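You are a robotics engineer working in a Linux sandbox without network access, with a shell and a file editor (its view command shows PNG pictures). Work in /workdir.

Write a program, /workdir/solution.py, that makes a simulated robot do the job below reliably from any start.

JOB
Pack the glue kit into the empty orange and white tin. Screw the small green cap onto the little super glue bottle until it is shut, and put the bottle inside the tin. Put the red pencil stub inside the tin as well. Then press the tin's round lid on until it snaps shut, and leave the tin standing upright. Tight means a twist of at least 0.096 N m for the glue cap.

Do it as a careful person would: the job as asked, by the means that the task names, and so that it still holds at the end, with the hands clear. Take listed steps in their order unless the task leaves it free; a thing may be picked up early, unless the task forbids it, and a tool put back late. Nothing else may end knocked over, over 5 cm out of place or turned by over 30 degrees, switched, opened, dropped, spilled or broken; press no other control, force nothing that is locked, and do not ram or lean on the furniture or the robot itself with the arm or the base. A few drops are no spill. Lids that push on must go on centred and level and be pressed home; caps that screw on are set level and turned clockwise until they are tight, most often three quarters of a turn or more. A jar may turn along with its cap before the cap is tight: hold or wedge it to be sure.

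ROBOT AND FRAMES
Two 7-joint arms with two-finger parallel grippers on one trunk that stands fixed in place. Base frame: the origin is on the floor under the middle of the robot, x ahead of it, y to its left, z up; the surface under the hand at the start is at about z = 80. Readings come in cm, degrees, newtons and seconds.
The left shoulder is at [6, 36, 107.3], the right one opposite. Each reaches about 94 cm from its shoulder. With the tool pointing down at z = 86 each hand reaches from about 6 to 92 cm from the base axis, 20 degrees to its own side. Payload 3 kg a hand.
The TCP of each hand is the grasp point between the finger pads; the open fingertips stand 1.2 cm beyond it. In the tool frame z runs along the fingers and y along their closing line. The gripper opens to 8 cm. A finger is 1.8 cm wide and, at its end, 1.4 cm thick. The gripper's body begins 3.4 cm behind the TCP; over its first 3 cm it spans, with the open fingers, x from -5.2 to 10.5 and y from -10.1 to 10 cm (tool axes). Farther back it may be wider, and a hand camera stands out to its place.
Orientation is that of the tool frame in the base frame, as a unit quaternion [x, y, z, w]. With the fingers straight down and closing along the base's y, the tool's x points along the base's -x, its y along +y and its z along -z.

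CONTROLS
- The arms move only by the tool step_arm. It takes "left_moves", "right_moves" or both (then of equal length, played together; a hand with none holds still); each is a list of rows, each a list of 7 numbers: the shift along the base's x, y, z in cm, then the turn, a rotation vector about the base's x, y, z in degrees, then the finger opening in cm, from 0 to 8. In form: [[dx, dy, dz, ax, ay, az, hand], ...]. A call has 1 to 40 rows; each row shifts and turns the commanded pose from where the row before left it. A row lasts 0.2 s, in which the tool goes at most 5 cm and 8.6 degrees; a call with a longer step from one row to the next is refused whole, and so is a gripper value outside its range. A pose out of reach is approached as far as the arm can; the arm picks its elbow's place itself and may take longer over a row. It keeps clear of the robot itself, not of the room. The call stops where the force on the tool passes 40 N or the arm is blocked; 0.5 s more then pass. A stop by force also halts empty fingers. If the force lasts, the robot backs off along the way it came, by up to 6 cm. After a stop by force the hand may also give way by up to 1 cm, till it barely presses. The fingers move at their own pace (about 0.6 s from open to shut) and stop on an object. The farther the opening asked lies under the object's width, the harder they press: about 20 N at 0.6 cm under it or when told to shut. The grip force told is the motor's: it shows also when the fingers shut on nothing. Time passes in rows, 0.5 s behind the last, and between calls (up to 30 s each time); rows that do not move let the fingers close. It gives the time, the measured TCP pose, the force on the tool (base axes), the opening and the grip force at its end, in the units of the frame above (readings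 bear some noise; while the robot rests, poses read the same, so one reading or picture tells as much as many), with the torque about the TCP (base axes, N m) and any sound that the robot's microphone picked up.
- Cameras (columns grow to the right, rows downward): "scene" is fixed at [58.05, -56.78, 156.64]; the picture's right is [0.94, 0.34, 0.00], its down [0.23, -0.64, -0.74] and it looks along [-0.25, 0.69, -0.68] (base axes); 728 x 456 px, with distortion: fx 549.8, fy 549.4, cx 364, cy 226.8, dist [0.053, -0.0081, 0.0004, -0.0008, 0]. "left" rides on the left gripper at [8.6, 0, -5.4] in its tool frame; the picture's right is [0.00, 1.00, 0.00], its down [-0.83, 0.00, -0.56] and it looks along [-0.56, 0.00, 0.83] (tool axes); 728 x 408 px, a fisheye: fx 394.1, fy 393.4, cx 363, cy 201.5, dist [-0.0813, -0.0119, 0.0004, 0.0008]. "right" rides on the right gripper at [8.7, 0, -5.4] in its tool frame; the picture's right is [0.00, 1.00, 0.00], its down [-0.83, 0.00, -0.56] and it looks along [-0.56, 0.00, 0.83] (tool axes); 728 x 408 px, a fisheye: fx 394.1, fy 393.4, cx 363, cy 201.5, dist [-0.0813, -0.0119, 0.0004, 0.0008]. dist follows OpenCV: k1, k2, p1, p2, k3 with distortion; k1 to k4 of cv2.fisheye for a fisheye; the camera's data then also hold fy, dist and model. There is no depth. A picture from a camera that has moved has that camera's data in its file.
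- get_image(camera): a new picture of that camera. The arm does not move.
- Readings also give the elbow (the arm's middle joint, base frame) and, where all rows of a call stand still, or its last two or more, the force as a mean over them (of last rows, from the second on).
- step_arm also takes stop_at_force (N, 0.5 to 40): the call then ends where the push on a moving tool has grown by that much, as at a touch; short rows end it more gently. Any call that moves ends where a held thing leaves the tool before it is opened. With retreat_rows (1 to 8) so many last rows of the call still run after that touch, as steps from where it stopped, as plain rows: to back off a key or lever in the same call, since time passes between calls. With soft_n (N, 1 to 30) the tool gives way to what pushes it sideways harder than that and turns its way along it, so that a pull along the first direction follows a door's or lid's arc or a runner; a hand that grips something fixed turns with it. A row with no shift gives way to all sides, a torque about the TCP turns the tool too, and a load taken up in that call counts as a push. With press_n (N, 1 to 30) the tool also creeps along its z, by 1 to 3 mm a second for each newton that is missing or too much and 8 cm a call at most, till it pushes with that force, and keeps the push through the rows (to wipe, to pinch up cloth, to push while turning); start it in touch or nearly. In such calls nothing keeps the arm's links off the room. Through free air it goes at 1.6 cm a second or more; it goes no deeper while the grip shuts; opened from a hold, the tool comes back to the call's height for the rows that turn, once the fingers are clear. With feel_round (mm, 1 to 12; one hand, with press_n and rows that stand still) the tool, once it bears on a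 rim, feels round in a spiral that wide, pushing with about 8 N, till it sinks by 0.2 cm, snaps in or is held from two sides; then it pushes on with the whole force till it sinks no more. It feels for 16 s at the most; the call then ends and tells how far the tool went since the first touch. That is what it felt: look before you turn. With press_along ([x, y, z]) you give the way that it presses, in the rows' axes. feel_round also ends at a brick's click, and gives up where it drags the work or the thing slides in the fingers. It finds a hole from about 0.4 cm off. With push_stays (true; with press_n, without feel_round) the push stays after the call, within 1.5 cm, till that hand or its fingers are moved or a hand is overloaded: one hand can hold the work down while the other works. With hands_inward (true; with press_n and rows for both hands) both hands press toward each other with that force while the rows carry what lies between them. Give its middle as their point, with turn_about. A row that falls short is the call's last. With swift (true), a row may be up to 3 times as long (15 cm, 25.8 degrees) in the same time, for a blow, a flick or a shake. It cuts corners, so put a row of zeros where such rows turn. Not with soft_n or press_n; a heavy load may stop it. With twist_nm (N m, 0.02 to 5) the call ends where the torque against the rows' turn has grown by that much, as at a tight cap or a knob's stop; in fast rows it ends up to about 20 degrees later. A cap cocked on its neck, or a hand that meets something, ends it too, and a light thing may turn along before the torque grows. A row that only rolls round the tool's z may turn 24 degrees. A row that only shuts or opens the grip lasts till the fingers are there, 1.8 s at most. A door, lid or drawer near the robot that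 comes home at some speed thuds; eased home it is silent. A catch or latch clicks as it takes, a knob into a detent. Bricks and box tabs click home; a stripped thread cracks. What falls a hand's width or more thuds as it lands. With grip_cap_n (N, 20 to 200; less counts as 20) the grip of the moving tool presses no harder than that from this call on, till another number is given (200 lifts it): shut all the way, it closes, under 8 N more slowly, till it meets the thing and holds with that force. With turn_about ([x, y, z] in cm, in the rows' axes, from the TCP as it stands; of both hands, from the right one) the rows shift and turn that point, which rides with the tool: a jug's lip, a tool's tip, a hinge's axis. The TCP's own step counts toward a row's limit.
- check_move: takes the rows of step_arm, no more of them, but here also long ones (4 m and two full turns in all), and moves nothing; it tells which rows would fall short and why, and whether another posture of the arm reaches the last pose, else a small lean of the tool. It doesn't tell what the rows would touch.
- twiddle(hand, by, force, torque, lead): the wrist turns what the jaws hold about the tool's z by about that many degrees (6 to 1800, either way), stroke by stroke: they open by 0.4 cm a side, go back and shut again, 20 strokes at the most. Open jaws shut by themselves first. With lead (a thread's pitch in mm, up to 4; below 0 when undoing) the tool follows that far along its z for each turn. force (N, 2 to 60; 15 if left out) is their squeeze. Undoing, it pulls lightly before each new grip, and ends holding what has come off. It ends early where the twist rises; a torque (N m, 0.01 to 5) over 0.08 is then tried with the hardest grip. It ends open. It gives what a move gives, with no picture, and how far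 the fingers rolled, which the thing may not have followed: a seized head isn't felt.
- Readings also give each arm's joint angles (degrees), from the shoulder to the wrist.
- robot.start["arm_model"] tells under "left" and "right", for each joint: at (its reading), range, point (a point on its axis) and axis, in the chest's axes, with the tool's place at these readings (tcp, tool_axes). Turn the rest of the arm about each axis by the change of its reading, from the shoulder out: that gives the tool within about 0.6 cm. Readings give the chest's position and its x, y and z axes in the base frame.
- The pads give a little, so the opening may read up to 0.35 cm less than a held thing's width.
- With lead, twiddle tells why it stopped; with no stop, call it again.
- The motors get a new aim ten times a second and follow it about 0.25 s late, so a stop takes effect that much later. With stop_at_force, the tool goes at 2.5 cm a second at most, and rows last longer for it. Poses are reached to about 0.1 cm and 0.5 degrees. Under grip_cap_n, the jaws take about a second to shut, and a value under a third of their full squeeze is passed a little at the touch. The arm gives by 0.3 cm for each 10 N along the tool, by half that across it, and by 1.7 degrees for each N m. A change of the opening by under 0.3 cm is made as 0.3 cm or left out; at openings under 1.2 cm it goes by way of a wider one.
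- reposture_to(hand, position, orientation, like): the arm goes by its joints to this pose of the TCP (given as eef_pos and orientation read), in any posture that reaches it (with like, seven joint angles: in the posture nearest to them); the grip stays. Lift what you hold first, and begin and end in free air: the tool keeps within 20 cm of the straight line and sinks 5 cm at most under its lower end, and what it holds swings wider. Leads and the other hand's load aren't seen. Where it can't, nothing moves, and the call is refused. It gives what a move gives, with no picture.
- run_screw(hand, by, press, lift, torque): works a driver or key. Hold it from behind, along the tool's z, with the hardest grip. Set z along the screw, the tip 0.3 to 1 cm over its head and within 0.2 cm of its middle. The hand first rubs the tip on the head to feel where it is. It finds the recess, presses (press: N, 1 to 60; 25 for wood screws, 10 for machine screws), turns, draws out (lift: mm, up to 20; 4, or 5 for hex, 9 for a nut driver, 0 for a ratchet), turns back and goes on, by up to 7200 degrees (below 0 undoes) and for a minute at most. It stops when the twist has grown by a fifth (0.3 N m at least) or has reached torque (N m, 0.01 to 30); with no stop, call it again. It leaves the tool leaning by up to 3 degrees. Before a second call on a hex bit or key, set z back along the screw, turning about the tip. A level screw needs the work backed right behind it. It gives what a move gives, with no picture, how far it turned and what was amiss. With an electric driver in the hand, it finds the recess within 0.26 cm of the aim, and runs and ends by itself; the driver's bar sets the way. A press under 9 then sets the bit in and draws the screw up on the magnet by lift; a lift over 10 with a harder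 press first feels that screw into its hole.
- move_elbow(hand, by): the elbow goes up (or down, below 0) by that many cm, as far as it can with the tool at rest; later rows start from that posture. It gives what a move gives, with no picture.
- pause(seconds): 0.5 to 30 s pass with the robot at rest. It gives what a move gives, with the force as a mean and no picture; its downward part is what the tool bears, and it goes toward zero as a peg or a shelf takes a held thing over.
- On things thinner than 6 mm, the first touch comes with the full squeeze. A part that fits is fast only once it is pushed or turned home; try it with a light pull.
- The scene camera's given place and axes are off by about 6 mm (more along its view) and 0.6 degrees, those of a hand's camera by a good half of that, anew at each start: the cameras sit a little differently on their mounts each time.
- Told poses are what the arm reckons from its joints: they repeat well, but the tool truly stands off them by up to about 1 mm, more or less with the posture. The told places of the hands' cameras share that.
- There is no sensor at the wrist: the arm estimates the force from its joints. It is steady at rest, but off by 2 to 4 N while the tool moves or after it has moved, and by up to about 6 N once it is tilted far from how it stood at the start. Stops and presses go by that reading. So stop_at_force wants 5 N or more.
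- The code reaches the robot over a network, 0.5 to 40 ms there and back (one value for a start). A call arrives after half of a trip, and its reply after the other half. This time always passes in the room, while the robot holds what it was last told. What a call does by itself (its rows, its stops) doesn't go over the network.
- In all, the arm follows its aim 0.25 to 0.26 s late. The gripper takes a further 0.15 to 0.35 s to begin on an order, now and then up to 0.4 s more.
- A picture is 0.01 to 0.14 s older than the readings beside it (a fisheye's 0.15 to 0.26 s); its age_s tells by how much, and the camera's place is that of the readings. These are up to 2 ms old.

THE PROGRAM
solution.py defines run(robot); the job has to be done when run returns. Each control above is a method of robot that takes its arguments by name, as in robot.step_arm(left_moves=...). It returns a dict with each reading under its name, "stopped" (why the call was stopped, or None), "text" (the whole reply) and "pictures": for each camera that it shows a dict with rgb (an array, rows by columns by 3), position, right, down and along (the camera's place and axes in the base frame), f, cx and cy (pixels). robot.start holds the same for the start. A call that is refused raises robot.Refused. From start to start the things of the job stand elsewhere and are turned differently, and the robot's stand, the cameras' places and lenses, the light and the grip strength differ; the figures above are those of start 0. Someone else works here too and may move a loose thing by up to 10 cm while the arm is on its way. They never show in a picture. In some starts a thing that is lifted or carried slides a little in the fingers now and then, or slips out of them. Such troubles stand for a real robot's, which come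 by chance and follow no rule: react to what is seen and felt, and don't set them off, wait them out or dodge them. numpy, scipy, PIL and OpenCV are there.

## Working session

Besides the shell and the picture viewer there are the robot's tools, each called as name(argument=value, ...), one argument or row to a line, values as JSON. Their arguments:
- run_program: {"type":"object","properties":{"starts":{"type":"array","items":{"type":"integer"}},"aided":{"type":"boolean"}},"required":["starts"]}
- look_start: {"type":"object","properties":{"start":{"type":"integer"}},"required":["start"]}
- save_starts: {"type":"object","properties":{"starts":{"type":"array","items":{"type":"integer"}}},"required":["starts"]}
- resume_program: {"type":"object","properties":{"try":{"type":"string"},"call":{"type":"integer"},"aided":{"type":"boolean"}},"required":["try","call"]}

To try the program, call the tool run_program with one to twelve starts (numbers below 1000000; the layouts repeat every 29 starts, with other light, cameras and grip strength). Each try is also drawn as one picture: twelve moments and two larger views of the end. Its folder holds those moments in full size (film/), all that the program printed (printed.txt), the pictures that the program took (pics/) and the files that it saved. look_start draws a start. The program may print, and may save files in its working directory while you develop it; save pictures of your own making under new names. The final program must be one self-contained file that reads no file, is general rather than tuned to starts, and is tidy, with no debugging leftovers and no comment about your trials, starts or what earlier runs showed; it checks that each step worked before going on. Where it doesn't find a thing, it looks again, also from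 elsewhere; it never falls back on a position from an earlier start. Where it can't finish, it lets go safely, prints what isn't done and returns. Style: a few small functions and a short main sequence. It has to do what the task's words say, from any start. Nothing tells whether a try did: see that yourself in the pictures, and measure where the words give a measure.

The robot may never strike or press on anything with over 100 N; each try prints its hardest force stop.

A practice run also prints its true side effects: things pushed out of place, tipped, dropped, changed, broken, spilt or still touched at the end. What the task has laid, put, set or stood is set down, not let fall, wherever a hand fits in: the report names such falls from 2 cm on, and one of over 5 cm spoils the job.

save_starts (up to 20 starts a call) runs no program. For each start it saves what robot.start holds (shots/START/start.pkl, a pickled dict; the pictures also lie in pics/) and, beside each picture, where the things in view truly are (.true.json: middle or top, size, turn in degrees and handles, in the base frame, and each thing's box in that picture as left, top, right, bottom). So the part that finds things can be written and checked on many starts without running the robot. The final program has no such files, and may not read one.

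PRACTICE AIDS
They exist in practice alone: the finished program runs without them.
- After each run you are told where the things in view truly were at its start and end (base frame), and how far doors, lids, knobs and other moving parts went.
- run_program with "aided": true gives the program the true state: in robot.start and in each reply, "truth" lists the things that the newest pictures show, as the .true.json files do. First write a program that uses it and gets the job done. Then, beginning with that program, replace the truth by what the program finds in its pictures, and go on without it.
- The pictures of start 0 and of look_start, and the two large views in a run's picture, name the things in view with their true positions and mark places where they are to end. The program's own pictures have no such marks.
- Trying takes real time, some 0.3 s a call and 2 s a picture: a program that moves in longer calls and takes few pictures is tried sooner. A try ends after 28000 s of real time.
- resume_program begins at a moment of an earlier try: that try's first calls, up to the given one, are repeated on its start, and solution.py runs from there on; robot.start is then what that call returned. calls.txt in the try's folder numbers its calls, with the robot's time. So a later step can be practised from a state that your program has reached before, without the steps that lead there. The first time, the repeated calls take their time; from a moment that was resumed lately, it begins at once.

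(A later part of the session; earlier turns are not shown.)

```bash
TIGHT = 0.096           # N m
HANDS = (''',1)
open('/workdir/src/a_head.py','w').write(s)
E
cat > dev/hooks.py <<'E'


# ---- development hooks
import pickle, sys, traceback, time
_log=open('log.txt','w'); _B=[]; SH=[]; TR={}
_N={'cap':'glue cap','bottle':'super glue bottle','tin':'wood varnish tin','lid':'lid','pencil':'pencil stub'}
def _f(x):
    if isinstance(x,(np.ndarray,list,tuple)):
        try: return str(np.round(np.array(x,float),2).tolist())
        except Exception: return str(x)
    return f'{x:.2f}' if isinstance(x,float) else str(x)[:170]
def note(*a):
    _log.write((f"{_B[0].state['t']:.0f} " if _B else '')+' '.join(map(_f,a))+'\n'); _log.flush()
    if a[0].startswith('TROUBLE'):
        b=_B[0]; note('   at',_stack(traceback.extract_tb(a[1].__traceback__)),b.place('left'),b.width('left'),b.place('right'),b.width('right'),b.sounds[-40:],len(SH)); b.sounds=''
def _stack(fr): return '>'.join(f.name for f in fr if f.name not in('run','attempt','_run','w','<module>','<listcomp>','<lambda>','<genexpr>','_look','_call'))[-70:]
def _truth(n):
    t=TR.get(_N[n.split()[-1]]); return t and np.array([*t['centre'][:2],t['foot_top_z'][0]])
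_call0=Arms.call; _n=[0]
def _call(self,control,**k):
    if not _B: _B.append(self)
    r=_call0(self,control,**k); _n[0]+=1; self.seen=[t['name'] for t in r.get('truth',[])] if control=='get_image' else getattr(self,'seen',[])
    if control=='get_image': TR.update({t['name']:t for t in r.get('truth',[])})
    return r
Arms.call=_call
_look0=Bench.look
def _look(self,hand):
    v=_look0(self,hand); p={k:x for k,x in v.picture.items() if k!='rgb'}; st=[f.name for f in traceback.extract_stack()[:-1] if not f.name.startswith(('<','_')) and f.name!='w']
    p.update(png=cv2.imencode('.png',v.picture['rgb'])[1],tag='/'.join(st[-2:]),truth={k:TR.get(x) for k,x in _N.items()},seen=[k for k,x in _N.items() if x in self.seen],cam=hand,tcp=self.place(hand),quat=self.state[hand+'_orientation'],width=self.width(hand),mount=self.mounts[hand].copy(),t=self.state['t'],call=_n[0])
    SH.append(p); return v
Bench.look=_look
def _wrap(owner,name,after):
    f=getattr(owner,name) if owner else globals()[name]
    def w(*a,**k):
        r=f(*a,**k); after(r,*a,**k); return r
    setattr(owner,name,w) if owner else globals().__setitem__(name,w)
def _err(n,p):
    t=_truth(n); return '' if t is None else 'err '+_f(p-t)
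_wrap(Bench,'survey',lambda r,b,*a:note('survey',len(SH),'call',_n[0],'; '.join(f"{n} {np.round(p[:2]).astype(int).tolist()} {'' if _truth(n) is None else round(dist(p,_truth(n)),1)}" for n,p in b.where.items())))
_wrap(Bench,'calibrate',lambda r,b,h,n,v:note('calib',h,b.mounts[h],_err(n,b.where[n])))
_wrap(Bench,'in_tin',lambda r,b,h,t:note('in_tin',t,r))
_wrap(Arms,'take',lambda r,b,h,n,**k:note('take',h,n,b.width(h),b.state[h+'_grip_force'],'call',_n[0]) if not k else None)
_wrap(Arms,'touch',lambda r,b,h,z:note('  touch',h,r,b.place(h)))
_wrap(None,'move_tin',lambda r,b,g:note('tin moved',g,b.where['tin'],_err('tin',b.where['tin'])))
_wrap(None,'held_cap',lambda r,b,v,e:note('  held',b.rotation('left').inv().apply(r-b.place('left')),'off',b.rotation('left').inv().apply(r-b.where['bottle'])[:2],_err('cap',r)))
_wrap(None,'hanging_bottle',lambda r,b,v:note('  hanging',b.rotation('left').inv().apply(r[0]-b.place('left')),((b.rotation('left')*FLIP).inv()*r[1]).as_rotvec(degrees=True)[:2],'' if 'super glue bottle' not in TR else 'err '+_f(r[0]+r[1].apply(3.9*UP)-TR['super glue bottle']['centre'])))
_run=run
def run(robot):
    if 'arm_model' not in robot.start: robot.start['arm_model']={h:{'point':[[6,36*SIDE[h],0]]} for h in HANDS}
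    try: globals().get('dev_run',_run)(robot); note('end')
    except Exception: note('ERROR'); _log.write(traceback.format_exc()); _log.flush(); print('ERROR')
    finally: pickle.dump(SH,open('shots.pkl','wb'))
E
cat > dev/mk.sh <<'E'
#!/bin/bash
# builds solution.py with development hooks (and an optional dev script)
cd /workdir; cat src/[a-f]_*.py dev/hooks.py $1 > solution.py; python3 -m pyflakes solution.py 2>/dev/null | head; python3 -c "import ast;ast.parse(open('solution.py').read())"
E
chmod +x dev/mk.sh; dev/mk.sh; wc -l src/*.py; mkdir -p /tmp/w && cd /tmp/w && python3 -c "exec(open('/workdir/solution.py').read())"
```

```text
   57 src/a_head.py
  150 src/b_arms.py
  141 src/c_view.py
  114 src/d_things.py
  120 src/e_bench.py
  457 src/f_job.py
 1039 total
```

```bash
cd /workdir && ls . src dev runs && cat dev/mk.sh && cat src/a_head.py src/b_arms.py
```

```text
.:
dev
lay.py
log.txt
pics
runs
shots
solution.py
src
start0

dev:
base.py
cam.py
det.py
dims.py
e1.py
e10.py
e2.py
e3.py
e4.py
e5.py
e6.py
e7.py
e8.py
e9.py
hooks.py
last.sh
mk.sh
mm2.pkl
mont.py
p1.py
p2.py
sh.py
t1.py
t10.py
t11.py
t12.py
t13.py
t14.py
t15.py
t16.py
t2.py
t3.py
t4.py
t5.py
t6.py
t7.py
t8.py
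t9.py
util.py
v.py

runs:
002_start0
003_start5
004_start5
005_start5
006_start5
007_start5
008_start0
009_start0
010_start0
011_start0
012_start0
013_start0
014_start0
015_start0
015_start1
015_start2
016_start2
017_start2
018_start3
018_start4
019_start4
020_start4
021_start4
022_start10
022_start11
022_start12
022_start13
022_start14
022_start5
022_start6
022_start7
022_start8
022_start9
023_start29
023_start30
023_start31
023_start32
023_start36
023_start37
023_start42
023_start43

src:
a_head.py
b_arms.py
c_view.py
d_things.py
e_bench.py
f_job.py
#!/bin/bash
# builds solution.py with development hooks (and an optional dev script)
cd /workdir; cat src/[a-f]_*.py dev/hooks.py $1 > solution.py; python3 -m pyflakes solution.py 2>/dev/null | head; python3 -c "import ast;ast.parse(open('solution.py').read())"
"""Packs the glue kit: caps the glue, stows it and the pencil in the tin, and shuts the tin.

Units are cm, degrees, newtons. A hand's pose is (place, yaw, tilt): at yaw 0 its camera looks
along +x, and a positive tilt swings the fingers that way.
"""
import cv2
import numpy as np
from scipy.optimize import least_squares
from scipy.spatial.transform import Rotation

TABLE = 80.0
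FINGER = 1.2            # the fingertips stand this far beyond the TCP
TRAVEL = 97.0           # an empty hand at this height clears everything on the bench
TIN_TOP, TIN_R = TABLE + 11.7, 5.3
CAP_H = 2.8
CAP_SHUT = 5.35         # height of the shut cap's lower edge over the bottle's foot
WIDTHS = {"cap": 1.57, "bottle": 2.43, "pencil": 0.65, "tin": 0.43}     # as the jaws read them
RADII = {"cap": 0.8, "fitted cap": 1.3, "bottle": 1.3, "pencil": 2.5, "tin": TIN_R, "lid": 5.3, "laid lid": TIN_R}
TIGHT = 0.096           # N m
HANDS = ("left", "right")
SIDE = {"left": 1, "right": -1}
OTHER = {"left": "right", "right": "left"}
UP, UPRIGHT = np.array([0.0, 0.0, 1.0]), Rotation.identity()
FLIP = Rotation.from_euler("y", 180, degrees=True)      # from a tool's frame to that of a thing hanging in it
GREEN, RED, GREY, LIGHT = range(4)      # a picture's tones, each 0 on the bench's wood
OUTLINE = 120           # points along an outline
CELL, GRID_SIZE = 0.4, (170, 290)       # the spots of the bench that are searched
GRID = np.c_[np.indices(GRID_SIZE).reshape(2, -1).T * CELL + [22, -58], np.full(np.prod(GRID_SIZE), TABLE)]


class Trouble(Exception):
    """A step did not work out and has to be begun again."""


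def at(xy, z):
    return np.array([xy[0], xy[1], z], float)


def heading(yaw):
    return np.array([np.cos(np.radians(yaw)), np.sin(np.radians(yaw)), 0.0])


def bearing(v):
    return float(np.degrees(np.arctan2(v[1], v[0])))


def near_turn(angle, to):
    """The angle, plus whole turns, that lies nearest to `to`."""
    return to + (angle - to + 180) % 360 - 180


def dist(a, b):
    return float(np.hypot(a[0] - b[0], a[1] - b[1]))


def attitude(yaw, tilt=0.0):
    return Rotation.from_euler("ZY", [yaw, 180 - tilt], degrees=True)


# ---------------------------------------------------------------- the arms

class Arms:
    """The robot's controls, in terms of poses to go to."""

    def __init__(self, robot):
        self.robot = robot
        self.state = robot.start
        self.opening = {hand: 8.0 for hand in HANDS}
        self.load = {hand: None for hand in HANDS}
        self.shoulder = {hand: np.array(robot.start["arm_model"][hand]["point"][0][:2]) for hand in HANDS}
        self.sounds = ""

    def call(self, control, **args):
        try:
            reply = getattr(self.robot, control)(**args)
        except self.robot.Refused as why:
            raise Trouble(f"the robot refused {control}: {why}")
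        self.state = {**self.state, **reply}
        self.sounds += " ".join(line for line in reply["text"].splitlines() if line.startswith("heard"))
        return reply

    def place(self, hand):
        return np.array(self.state[hand + "_eef_pos"])

    def rotation(self, hand):
        return Rotation.from_quat(self.state[hand + "_orientation"])

    def width(self, hand):
        return self.state[hand + "_grip_width"]

    def outward(self, hand, xy):
        return bearing(np.subtract(xy[:2], self.shoulder[hand]))

    def angles(self, hand):
        """The hand's yaw, counted on through whole turns as its last joint does, and its tilt."""
        _, side, along = self.rotation(hand).as_matrix().T
        yaw = bearing(side) - 90
        tilt = np.degrees(np.arctan2(along @ heading(yaw), -along[2]))
        by_joint = self.outward(hand, self.place(hand)) + SIDE[hand] * self.state[hand + "_joint angles"][6]
        return near_turn(yaw, by_joint), float(tilt)

    def wrist_yaws(self, hand, xy, yaws):
        """Those of the yaws that the wrist can take at this place, the easiest first."""
        middle = self.outward(hand, xy) - SIDE[hand] * 45
        yaws = sorted((near_turn(yaw, middle) for yaw in yaws), key=lambda yaw: abs(yaw - middle))
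        return [yaw for yaw in yaws if abs(yaw - middle) <= 145]

    def spare_reach(self, hand, xy):
        return min(dist(xy, self.shoulder[hand]) - 29, 78 - dist(xy, self.shoulder[hand]))

    def rows(self, hand, place, yaw, tilt, count):
        yaw0, tilt0 = self.angles(hand)
        shift, last, rows = (place - self.place(hand)) / count, self.rotation(hand), []
        askew = (attitude(yaw0, tilt0).inv() * last).as_rotvec()
        for share in np.arange(1, count + 1) / count:
            now = attitude(yaw0 + share * (yaw - yaw0), tilt0 + share * (tilt - tilt0))
            now = now * Rotation.from_rotvec(askew * (1 - share))
            rows.append([*shift, *(now * last.inv()).as_rotvec(degrees=True), self.opening[hand]])
            last = now
        return rows

    def play(self, rows, **options):
        """Runs rows for one or both hands; tells whether a stop that was asked for ended them."""
        for first in range(0, len(next(iter(rows.values()))), 40):
            moves = {hand + "_moves": np.round(part[first:first + 40], 4).tolist() for hand, part in rows.items()}
            stopped = self.call("step_arm", **moves, **options)["stopped"]
            if stopped and "stop_at_force" not in options:
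                raise Trouble(f"a move ended early: {stopped}")
            if stopped:
                return True
        return False

    def move_all(self, goals, speed=4.5, **options):
        """Takes each hand in a straight line to its (place, yaw, tilt); None keeps a value."""
        count, full = 1, {}
        for hand, goal in goals.items():
            now = (self.place(hand), *self.angles(hand))
            full[hand] = place, yaw, tilt = [old if new is None else new for old, new in zip(now, goal)]
            askew = np.degrees((attitude(*now[1:]).inv() * self.rotation(hand)).magnitude())
            way, turn = np.linalg.norm(place - now[0]), np.hypot(yaw - now[1], tilt - now[2]) + askew
            count = max(count, int(np.ceil(way / speed)), int(np.ceil(turn / 7.8)))
        stopped = self.play({hand: self.rows(hand, *goal, count) for hand, goal in full.items()}, **options)
        if not stopped and any(np.linalg.norm(self.place(hand) - goal[0]) > 1.5 for hand, goal in full.items()):
            raise Trouble("a place is out of reach")
        return stopped

    def move(self, hand, place=None, yaw=None, tilt=None, speed=4.5, **options):
        return self.move_all({hand: (place, yaw, tilt)}, speed, **options)

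    def shift(self, shifts, speed):
        """Moves hands on from where they were last sent, so that a squeeze between them stays."""
        count = int(np.ceil(max(np.linalg.norm(way) for way in shifts.values()) / speed + 1e-6))
        self.play({hand: [[*way / count, 0, 0, 0, self.opening[hand]]] * count for hand, way in shifts.items()})

    def settle(self, hand, place, yaw):
        """Goes a short way and takes out what is left of the error, with the hand upright."""
        for _ in range(4):
            if np.linalg.norm(self.place(hand) - place) > 0.03:
                self.move(hand, place, yaw, 0.0, speed=0.8)

    def rise(self, hand, z, speed=4.5):
        if self.place(hand)[2] < z - 0.3:
            self.move(hand, at(self.place(hand), z), speed=speed)

    def travel(self, hand, place, yaw, tilt=0.0, over=TRAVEL):
        """Up, across at a safe height, and down."""
        self.rise(hand, over)
        self.move(hand, at(place, max(place[2], over)), yaw, tilt)
        if place[2] < over:
            self.move(hand, place, yaw, tilt)

    def sink(self, hand, place, yaw=None):
        """Goes down through what should be free air."""
        if self.move(hand, place, yaw, speed=0.5, stop_at_force=10):
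            raise Trouble("something is in the hand's way")

    def touch(self, hand, lowest):
        """Sinks till the hand or its load meets something; tells whether it did."""
        return self.move(hand, at(self.place(hand), lowest), speed=0.15, stop_at_force=5)

    def grip(self, hand, opening, **options):
        self.opening[hand], self.load[hand] = opening, None
        self.play({hand: [[0, 0, 0, 0, 0, 0, opening]]}, **options)

    def take(self, hand, name, force=200):
        self.grip(hand, 0, grip_cap_n=force)
        self.load[hand] = name
        self.check_hold(hand)

    def holds(self, hand):
        return self.load[hand] is not None and abs(self.width(hand) - WIDTHS[self.load[hand]]) < 0.25

    def check_hold(self, hand):
        if not self.holds(hand):
            raise Trouble(f"the {self.load[hand]} is not in the fingers")

    def roll(self, hand, angle, rate=20.0, **options):
        """Turns the hand about its own axis, clockwise as seen from the wrist."""
        count = int(np.ceil(abs(angle) / rate))
        turn = self.rotation(hand).apply(UP) * angle / count
        self.play({hand: [[0, 0, 0, *turn, self.opening[hand]]] * count}, **options)

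    def park(self, hand):
        spot = np.array([40.0, SIDE[hand] * 48, 114.0])
        if np.linalg.norm(self.place(hand) - spot) > 1:
            self.rise(hand, TRAVEL + 5)
            self.move(hand, spot, 0.0, 0.0)
```

```bash
cd /workdir && cat src/c_view.py src/d_things.py
```

```text
# ---------------------------------------------------------------- pictures and outlines

def sample(image, pixels):
    """The image's values at these pixels; NaN outside it."""
    flat = np.nan_to_num(pixels, nan=-9).reshape(-1, 2).astype(np.float32)
    rows = np.pad(flat, ((0, -len(flat) % 500), (0, 0))).reshape(-1, 500, 2)
    values = cv2.remap(image, rows, None, cv2.INTER_LINEAR, borderValue=(np.nan,) * 4)
    return values.reshape((-1,) + image.shape[2:])[:len(flat)].reshape(pixels.shape[:-1] + image.shape[2:])


class View:
    """A hand camera's picture, without the fingers. `mount` is the shift and turn that put its told pose right."""

    def __init__(self, picture, mount, fingers):
        self.picture, self.mount = picture, mount
        self.axes = np.array([picture["right"], picture["down"], picture["along"]])
        self.rgb = picture["rgb"].astype(np.float32)
        red, green, blue = np.log(cv2.GaussianBlur(self.rgb, (0, 0), 0.8) + 8).transpose(2, 0, 1)
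        warmth, hue, light = red - blue, red + blue - 2 * green, (red + green + blue) / 3
        wood = warmth > 0.5 * np.percentile(warmth, 90)
        hue -= np.median(hue[wood])
        grey = np.clip(1 - warmth / np.median(warmth[wood]), -1, 1)
        self.tones = np.dstack([np.minimum(-1.5 * hue, grey + 0.3), 1.2 * hue, grey, light - np.median(light[wood])])
        rows, columns = np.indices(grey.shape)
        hidden = np.uint8(np.hypot(columns - picture["cx"], rows - picture["cy"]) > 0.95 * picture["f"])
        for finger in fingers:
            cv2.fillPoly(hidden, [np.int32(self.outline(finger)[1])], 1)
        self.rgb[hidden > 0] = self.tones[hidden > 0] = np.nan

    def mask(self, tone, low, high):
        """0 where the tone is at `low`, 1 where it is at `high`."""
        return np.clip((self.tones[..., tone] - low) / (high - low), 0, 1)

    def pose(self, mount=None):
        mount = self.mount if mount is None else mount
        return (self.picture["position"] + mount[:3] @ self.axes,
                Rotation.from_rotvec(mount[3:], degrees=True).as_matrix() @ self.axes)

    def project(self, points, mount=None):
        position, axes = self.pose(mount)
        seen, lens = (points - position) @ axes.T, self.picture
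        off_axis = np.hypot(seen[..., 0], seen[..., 1]) + 1e-9
        angle = np.minimum(np.arctan2(off_axis, seen[..., 2]), 1.5)
        bent = angle * np.polyval([*lens["dist"][::-1], 1], angle ** 2) / off_axis
        return seen[..., :2] * bent[..., None] * [lens["f"], lens["fy"]] + [lens["cx"], lens["cy"]]

    def read(self, points):
        """The four tones seen toward these points."""
        return np.moveaxis(sample(self.tones, self.project(points)), -1, 0)

    def outline(self, solid, count=OUTLINE):
        """Points along a convex solid's outline, their pixels, and the outward normals there."""
        position, axes = self.pose()
        rays = (solid - position) / np.linalg.norm(solid - position, axis=1)[:, None]
        ahead = rays.mean(0)
        across = np.cross(axes[1], ahead)
        flat = np.c_[rays @ across, rays @ np.cross(ahead, across)] / (rays @ ahead)[:, None]
        loop = cv2.convexHull(flat.astype(np.float32) * 1000, returnPoints=False).ravel()
        loop = np.r_[loop, loop[0]]
        way = np.r_[0, np.cumsum(np.linalg.norm(np.diff(rays[loop], axis=0), axis=1))]
        steps = np.linspace(0, way[-1], count, endpoint=False)
        points = np.stack([np.interp(steps, way, solid[loop, k]) for k in range(3)], 1)
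        pixels = self.project(points)
        normals = (np.roll(pixels, -1, 0) - np.roll(pixels, 1, 0))[:, ::-1] * [1, -1]
        return points, pixels, normals / (np.linalg.norm(normals, axis=1)[:, None] + 1e-9)

    def contrast(self, solid, mask, shifts):
        """For each shift of the solid, how much more of the mask lies just inside its outline than outside."""
        points, _, normals = self.outline(solid, 48)
        pixels = self.project(points + shifts[:, None])
        return np.nan_to_num(sample(mask, pixels - 2.5 * normals) - sample(mask, pixels + 2.5 * normals)).mean(1)

    def edges(self, solid, reach):
        """Outline points, their normals, and the pixels of the sharpest edge within reach of each."""
        points, pixels, normals = self.outline(solid)
        offsets = np.arange(-reach - 1.5, reach + 1.6, 0.5)
        lines = pixels[:, None] + offsets[:, None] * normals[:, None]
        along = normals[:, None, ::-1] * [-1, 1]
        colours = sum(sample(self.rgb, lines + k * along) for k in (-1, 0, 1)) / 3
        steps = np.linalg.norm(colours[:, 4:] - colours[:, :-4], axis=2)
        steps = np.where(np.isnan(steps).any(1)[:, None], 0, steps)
        best = np.argmax(steps[:, 1:-1], 1) + 1
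        before, peak, after = (steps[np.arange(len(best)), best + k] for k in (-1, 0, 1))
        found = (peak > 14) & (peak >= before) & (peak >= after)
        shift = offsets[best + 2] + 0.25 * (after - before) / (2 * peak - before - after + 1e-6)
        return points[found], normals[found], (pixels + shift[:, None] * normals)[found]

    def misses(self, edges, points, mount=None):
        """How far the points lie off the edges found for them, in pixels."""
        _, normals, pixels = edges
        return ((self.project(points, mount) - pixels) * normals).sum(1)


def search(views, shape, place, spans, frame=UPRIGHT):
    """The place, within these spans along the frame's axes, where the shape stands out most, and its contrast."""
    masks = [(view, frame.apply(solid), view.mask(*tone)) for view in views for solid, tone in shape]
    for share, count in ((1, 31), (0.1, 9)):
        steps = np.meshgrid(*[np.linspace(-span, span, count if span else 1) * share for span in spans])
        shifts = frame.apply(np.stack(steps, -1).reshape(-1, 3))
        scores = np.mean([view.contrast(solid + place, mask, shifts) for view, solid, mask in masks], 0)
        place = place + shifts[np.argmax(scores)]
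    return place, scores.max()


def fit(views, shape, place, freedom=(1, 1, 0, 0, 0), frame=UPRIGHT):
    """Fits a shape's outlines to the edges in the views, from a close guess; gives its place and frame.

    `freedom` is how far it may be expected to lie off along the frame's axes, and to lean about the first two.
    """
    def moved(change):
        change = change * freedom
        return place + frame.apply(change[:3]), frame * Rotation.from_rotvec([*change[3:], 0], degrees=True)

    def residuals(change):
        origin, turn = moved(change)
        return np.concatenate([*(view.misses(edges, turn.apply(own) + origin) for view, edges, own in seen), 3 * change])

    change = np.zeros(5)
    for reach in (3.5, 2.0):
        origin, turn = moved(change)
        seen = [(view, view.edges(turn.apply(solid) + origin, reach)) for view in views for solid, _ in shape]
        seen = [(view, edges, turn.inv().apply(edges[0] - origin)) for view, edges in seen if len(edges[0])]
        change = least_squares(residuals, change, loss="cauchy", f_scale=0.6).x
    return moved(change)


def fit_mount(views, shape, places):
    """The camera mount with which the views agree on one place of a thing, that place, and the worst miss."""
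    def misses(x):
        return [view.misses(edges, edges[0] - place + [*x[6:], TABLE], x[:6]) for view, edges, place in seen]

    def residuals(x):
        return np.concatenate([*misses(x), np.tile(x[:6] * [0.55, 0.55, 0.55, 0.8, 0.8, 0.8], 40)])

    seen = [(view, view.edges(shape[0][0] + place, 3.0), place) for view, place in zip(views, places)]
    x = np.r_[views[0].mount, np.mean(places, 0)[:2]]
    for loss in ("soft_l1", "cauchy"):
        x = least_squares(residuals, x, loss=loss, f_scale=0.6).x
    return x[:6], at(x[6:], TABLE), max(np.median(abs(miss)) if len(miss) else np.inf for miss in misses(x))


# ---------------------------------------------------------------- what the things look like

def turned(*profile):
    """The corners of a solid of revolution, from its (radius, height) pairs."""
    return np.vstack([arc(radius, height, 72) for radius, height in profile])


def arc(radius, height, count, half=180, middle=0):
    angles = np.radians(middle + half * ((np.arange(count) + 0.5) * 2 / count - 1))
    return np.c_[radius * np.cos(angles), radius * np.sin(angles), np.full(count, height)]


# A shape is a list of solids, each with the tone that sets it off from what lies round it.
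CAP = [(turned((0.81, 0), (0.81, 2.71), (0.77, 2.75)), (GREEN, 0, 0.75))]
BOTTLE = [(turned((1.27, 1.22), (1.27, 3.75)), (LIGHT, 0, -0.8)),
          (turned((1.27, 3.75), (1.27, 4.49), (1.15, 4.75), (0.6, 5.3), (0.55, 5.8)), (LIGHT, -0.8, 0)),
          (turned((1.27, 4.49), (1.15, 4.75), (0.6, 5.3), (0.55, 5.8)), (GREY, 0, 0.5))]
TIN = [(turned((4.62, 11.31)), (LIGHT, 0, -1.0)), (turned((5.25, 11.35), (5.25, 11.62)), (GREY, 0, 0.6))]
TIN_WALL = [(turned((5.27, 0.1), (5.27, 11.6)), (GREY, 0, 0.6))]
LID = [(turned((1.62, 0.05)), (GREY, 0.7, 0)), (turned((4.94, 0.15)), (GREY, 0, 0.6))]
CAPPED = [(CAP[0][0] + CAP_SHUT * UP, CAP[0][1]), BOTTLE[0]]
SHAPES = {"cap": (CAP, 0.4), "fitted cap": (CAP, 0.3), "bottle": (BOTTLE, 0.2),      # with the least contrast
          "tin": (TIN, 0.13), "lid": (LID, 0.3), "laid lid": (LID, 0.35)}


def finger_solids(width):
    """The two fingers, in the tool's frame."""
    profile = ((0, FINGER), (1.5, FINGER), (0, -1.5), (1, -3.4), (6.5, -3.4))
    return [np.array([[x, side * (width / 2 + y), z] for x in (-1, 1) for y, z in profile]) for side in (1, -1)]


def most(values, share):
    """The level that this share of the values reaches; NaN where too few of them are seen."""
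    count = np.sum(~np.isnan(values), 0)
    level = np.take_along_axis(np.sort(values, 0), ((1 - share) * count).astype(int)[None], 0)[0]
    return np.where(count >= 0.6 * len(values), level, np.nan)


def probes(view, spots):
    """Gives a reader of the tones at points round each spot, whose x runs toward the camera."""
    toward = (view.pose()[0] - spots) * [1, 1, 0]
    toward /= np.linalg.norm(toward, axis=1)[:, None] + 1e-9
    axes = np.stack([toward, np.cross(UP, toward), np.broadcast_to(UP, spots.shape)])
    return lambda *arcs: view.read(spots + np.tensordot(np.vstack(arcs), axes, 1))


# A sign rates, from about 0 to 1, how much each spot looks like the foot of a thing.
def tin_sign(read):
    inside, outside, foot = read(arc(4.0, 11.6, 16)), read(arc(5.9, 11.6, 16)), read(arc(6.4, 0, 6, 80))
    mouth = np.minimum(1.5 * most(outside[LIGHT] - inside[LIGHT], 0.7), 2 * most(inside[GREY], 0.75))
    return np.minimum(mouth, np.nan_to_num(2 + 3 * most(-abs(foot[GREY]), 0.45), nan=2))


def lid_sign(read):
    dot, metal, outside = read(arc(1.1, 0, 6)), read(arc(2.3, 0, 8), arc(4.3, 0, 12)), read(arc(5.9, 0, 12))
    rings = 2 * (most(metal[GREY], 0.85) + np.minimum(most(-dot[GREY], 0.8), most(-outside[GREY], 0.5)))
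    return np.minimum(rings, 1.5 + 1.5 * most(metal[LIGHT], 0.5))


def cap_sign(read):
    return read(arc(0.4, 1.0, 3), arc(0.4, 1.8, 3))[GREEN].mean(0)


def pencil_sign(read):
    return np.minimum(read(arc(0.15, 0.4, 3))[RED].mean(0), 2 + 4 * most(-abs(read(arc(3.3, 0, 8))[GREY]), 0.45))


def bottle_sign(read):
    top, label = read(arc(0.8, 5.0, 6)), read(arc(1.27, 1.9, 4, 50), arc(1.27, 3.0, 4, 50))
    beside = read(arc(2.0, 4.5, 8, 130, 180), arc(2.1, 2.0, 2))
    bright = most(top[LIGHT], 0.75)
    return np.min([0.5 + bright + most(-label[LIGHT], 0.6), 2 + 3 * bright,
                   3 * (most(top[GREY], 0.75) + most(-abs(beside[GREY]), 0.8))], 0)


SIGNS = {"tin": (tin_sign, TABLE), "lid": (lid_sign, TABLE), "laid lid": (lid_sign, TIN_TOP),
         "cap": (cap_sign, TABLE), "fitted cap": (cap_sign, TABLE + CAP_SHUT),
         "bottle": (bottle_sign, TABLE), "pencil": (pencil_sign, TABLE)}


def rate(view, name):
    """The sign of a thing over all the bench."""
    sign, z = SIGNS[name]
    return np.nan_to_num(sign(probes(view, GRID + [0, 0, z - TABLE]))).reshape(GRID_SIZE).astype(np.float32)


def best_spot(ratings):
    """The spot that the views favour, and their summed rating of it: 0 unless two of them are sure."""
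    widened = np.sort([cv2.dilate(rating, np.ones((5, 5))) for rating in ratings], 0).clip(0, 1)
    support = widened.sum(0) * (widened[-2] > 0.6)
    peak = cv2.GaussianBlur(np.clip(ratings, 0, 1).sum(0), (0, 0), 1.0) * (support >= 0.9 * support.max())
    return GRID[np.argmax(peak)], support.max()


def bare_wood(view):
    """Where this view sees nothing on the bench."""
    light = cv2.GaussianBlur(view.tones[..., LIGHT], (0, 0), 1.0)
    slope = np.hypot(*np.gradient(light))
    plain = np.float32((slope < 0.025) & (abs(view.tones[..., GREY]) < 0.35))
    return sample(cv2.erode(plain, np.ones((5, 5))), view.project(GRID)).reshape(GRID_SIZE) > 0.5


def pencil_pose(view, guess):
    """The middle of the pencil's red part and the bearing of its axis, or None."""
    steps = np.arange(-4.5, 4.5, 0.08)
    spots = at(guess, TABLE + 0.4) + np.stack(np.meshgrid(steps, steps, [0]), -1).reshape(len(steps), -1, 3)
    count, blobs, stats, _ = cv2.connectedComponentsWithStats(np.uint8(view.read(spots)[RED] > 0.4))
    if count < 2:
        return None
    red = spots[blobs == 1 + np.argmax(stats[1:, cv2.CC_STAT_AREA])]
    spread, axes = np.linalg.eigh(np.cov(red[:, :2].T) + 1e-9) if len(red) > 100 else ([0, 0], None)
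    return (at(red.mean(0), TABLE), bearing(axes[:, 1])) if 0.8 < np.sqrt(spread[1]) < 1.7 else None
```

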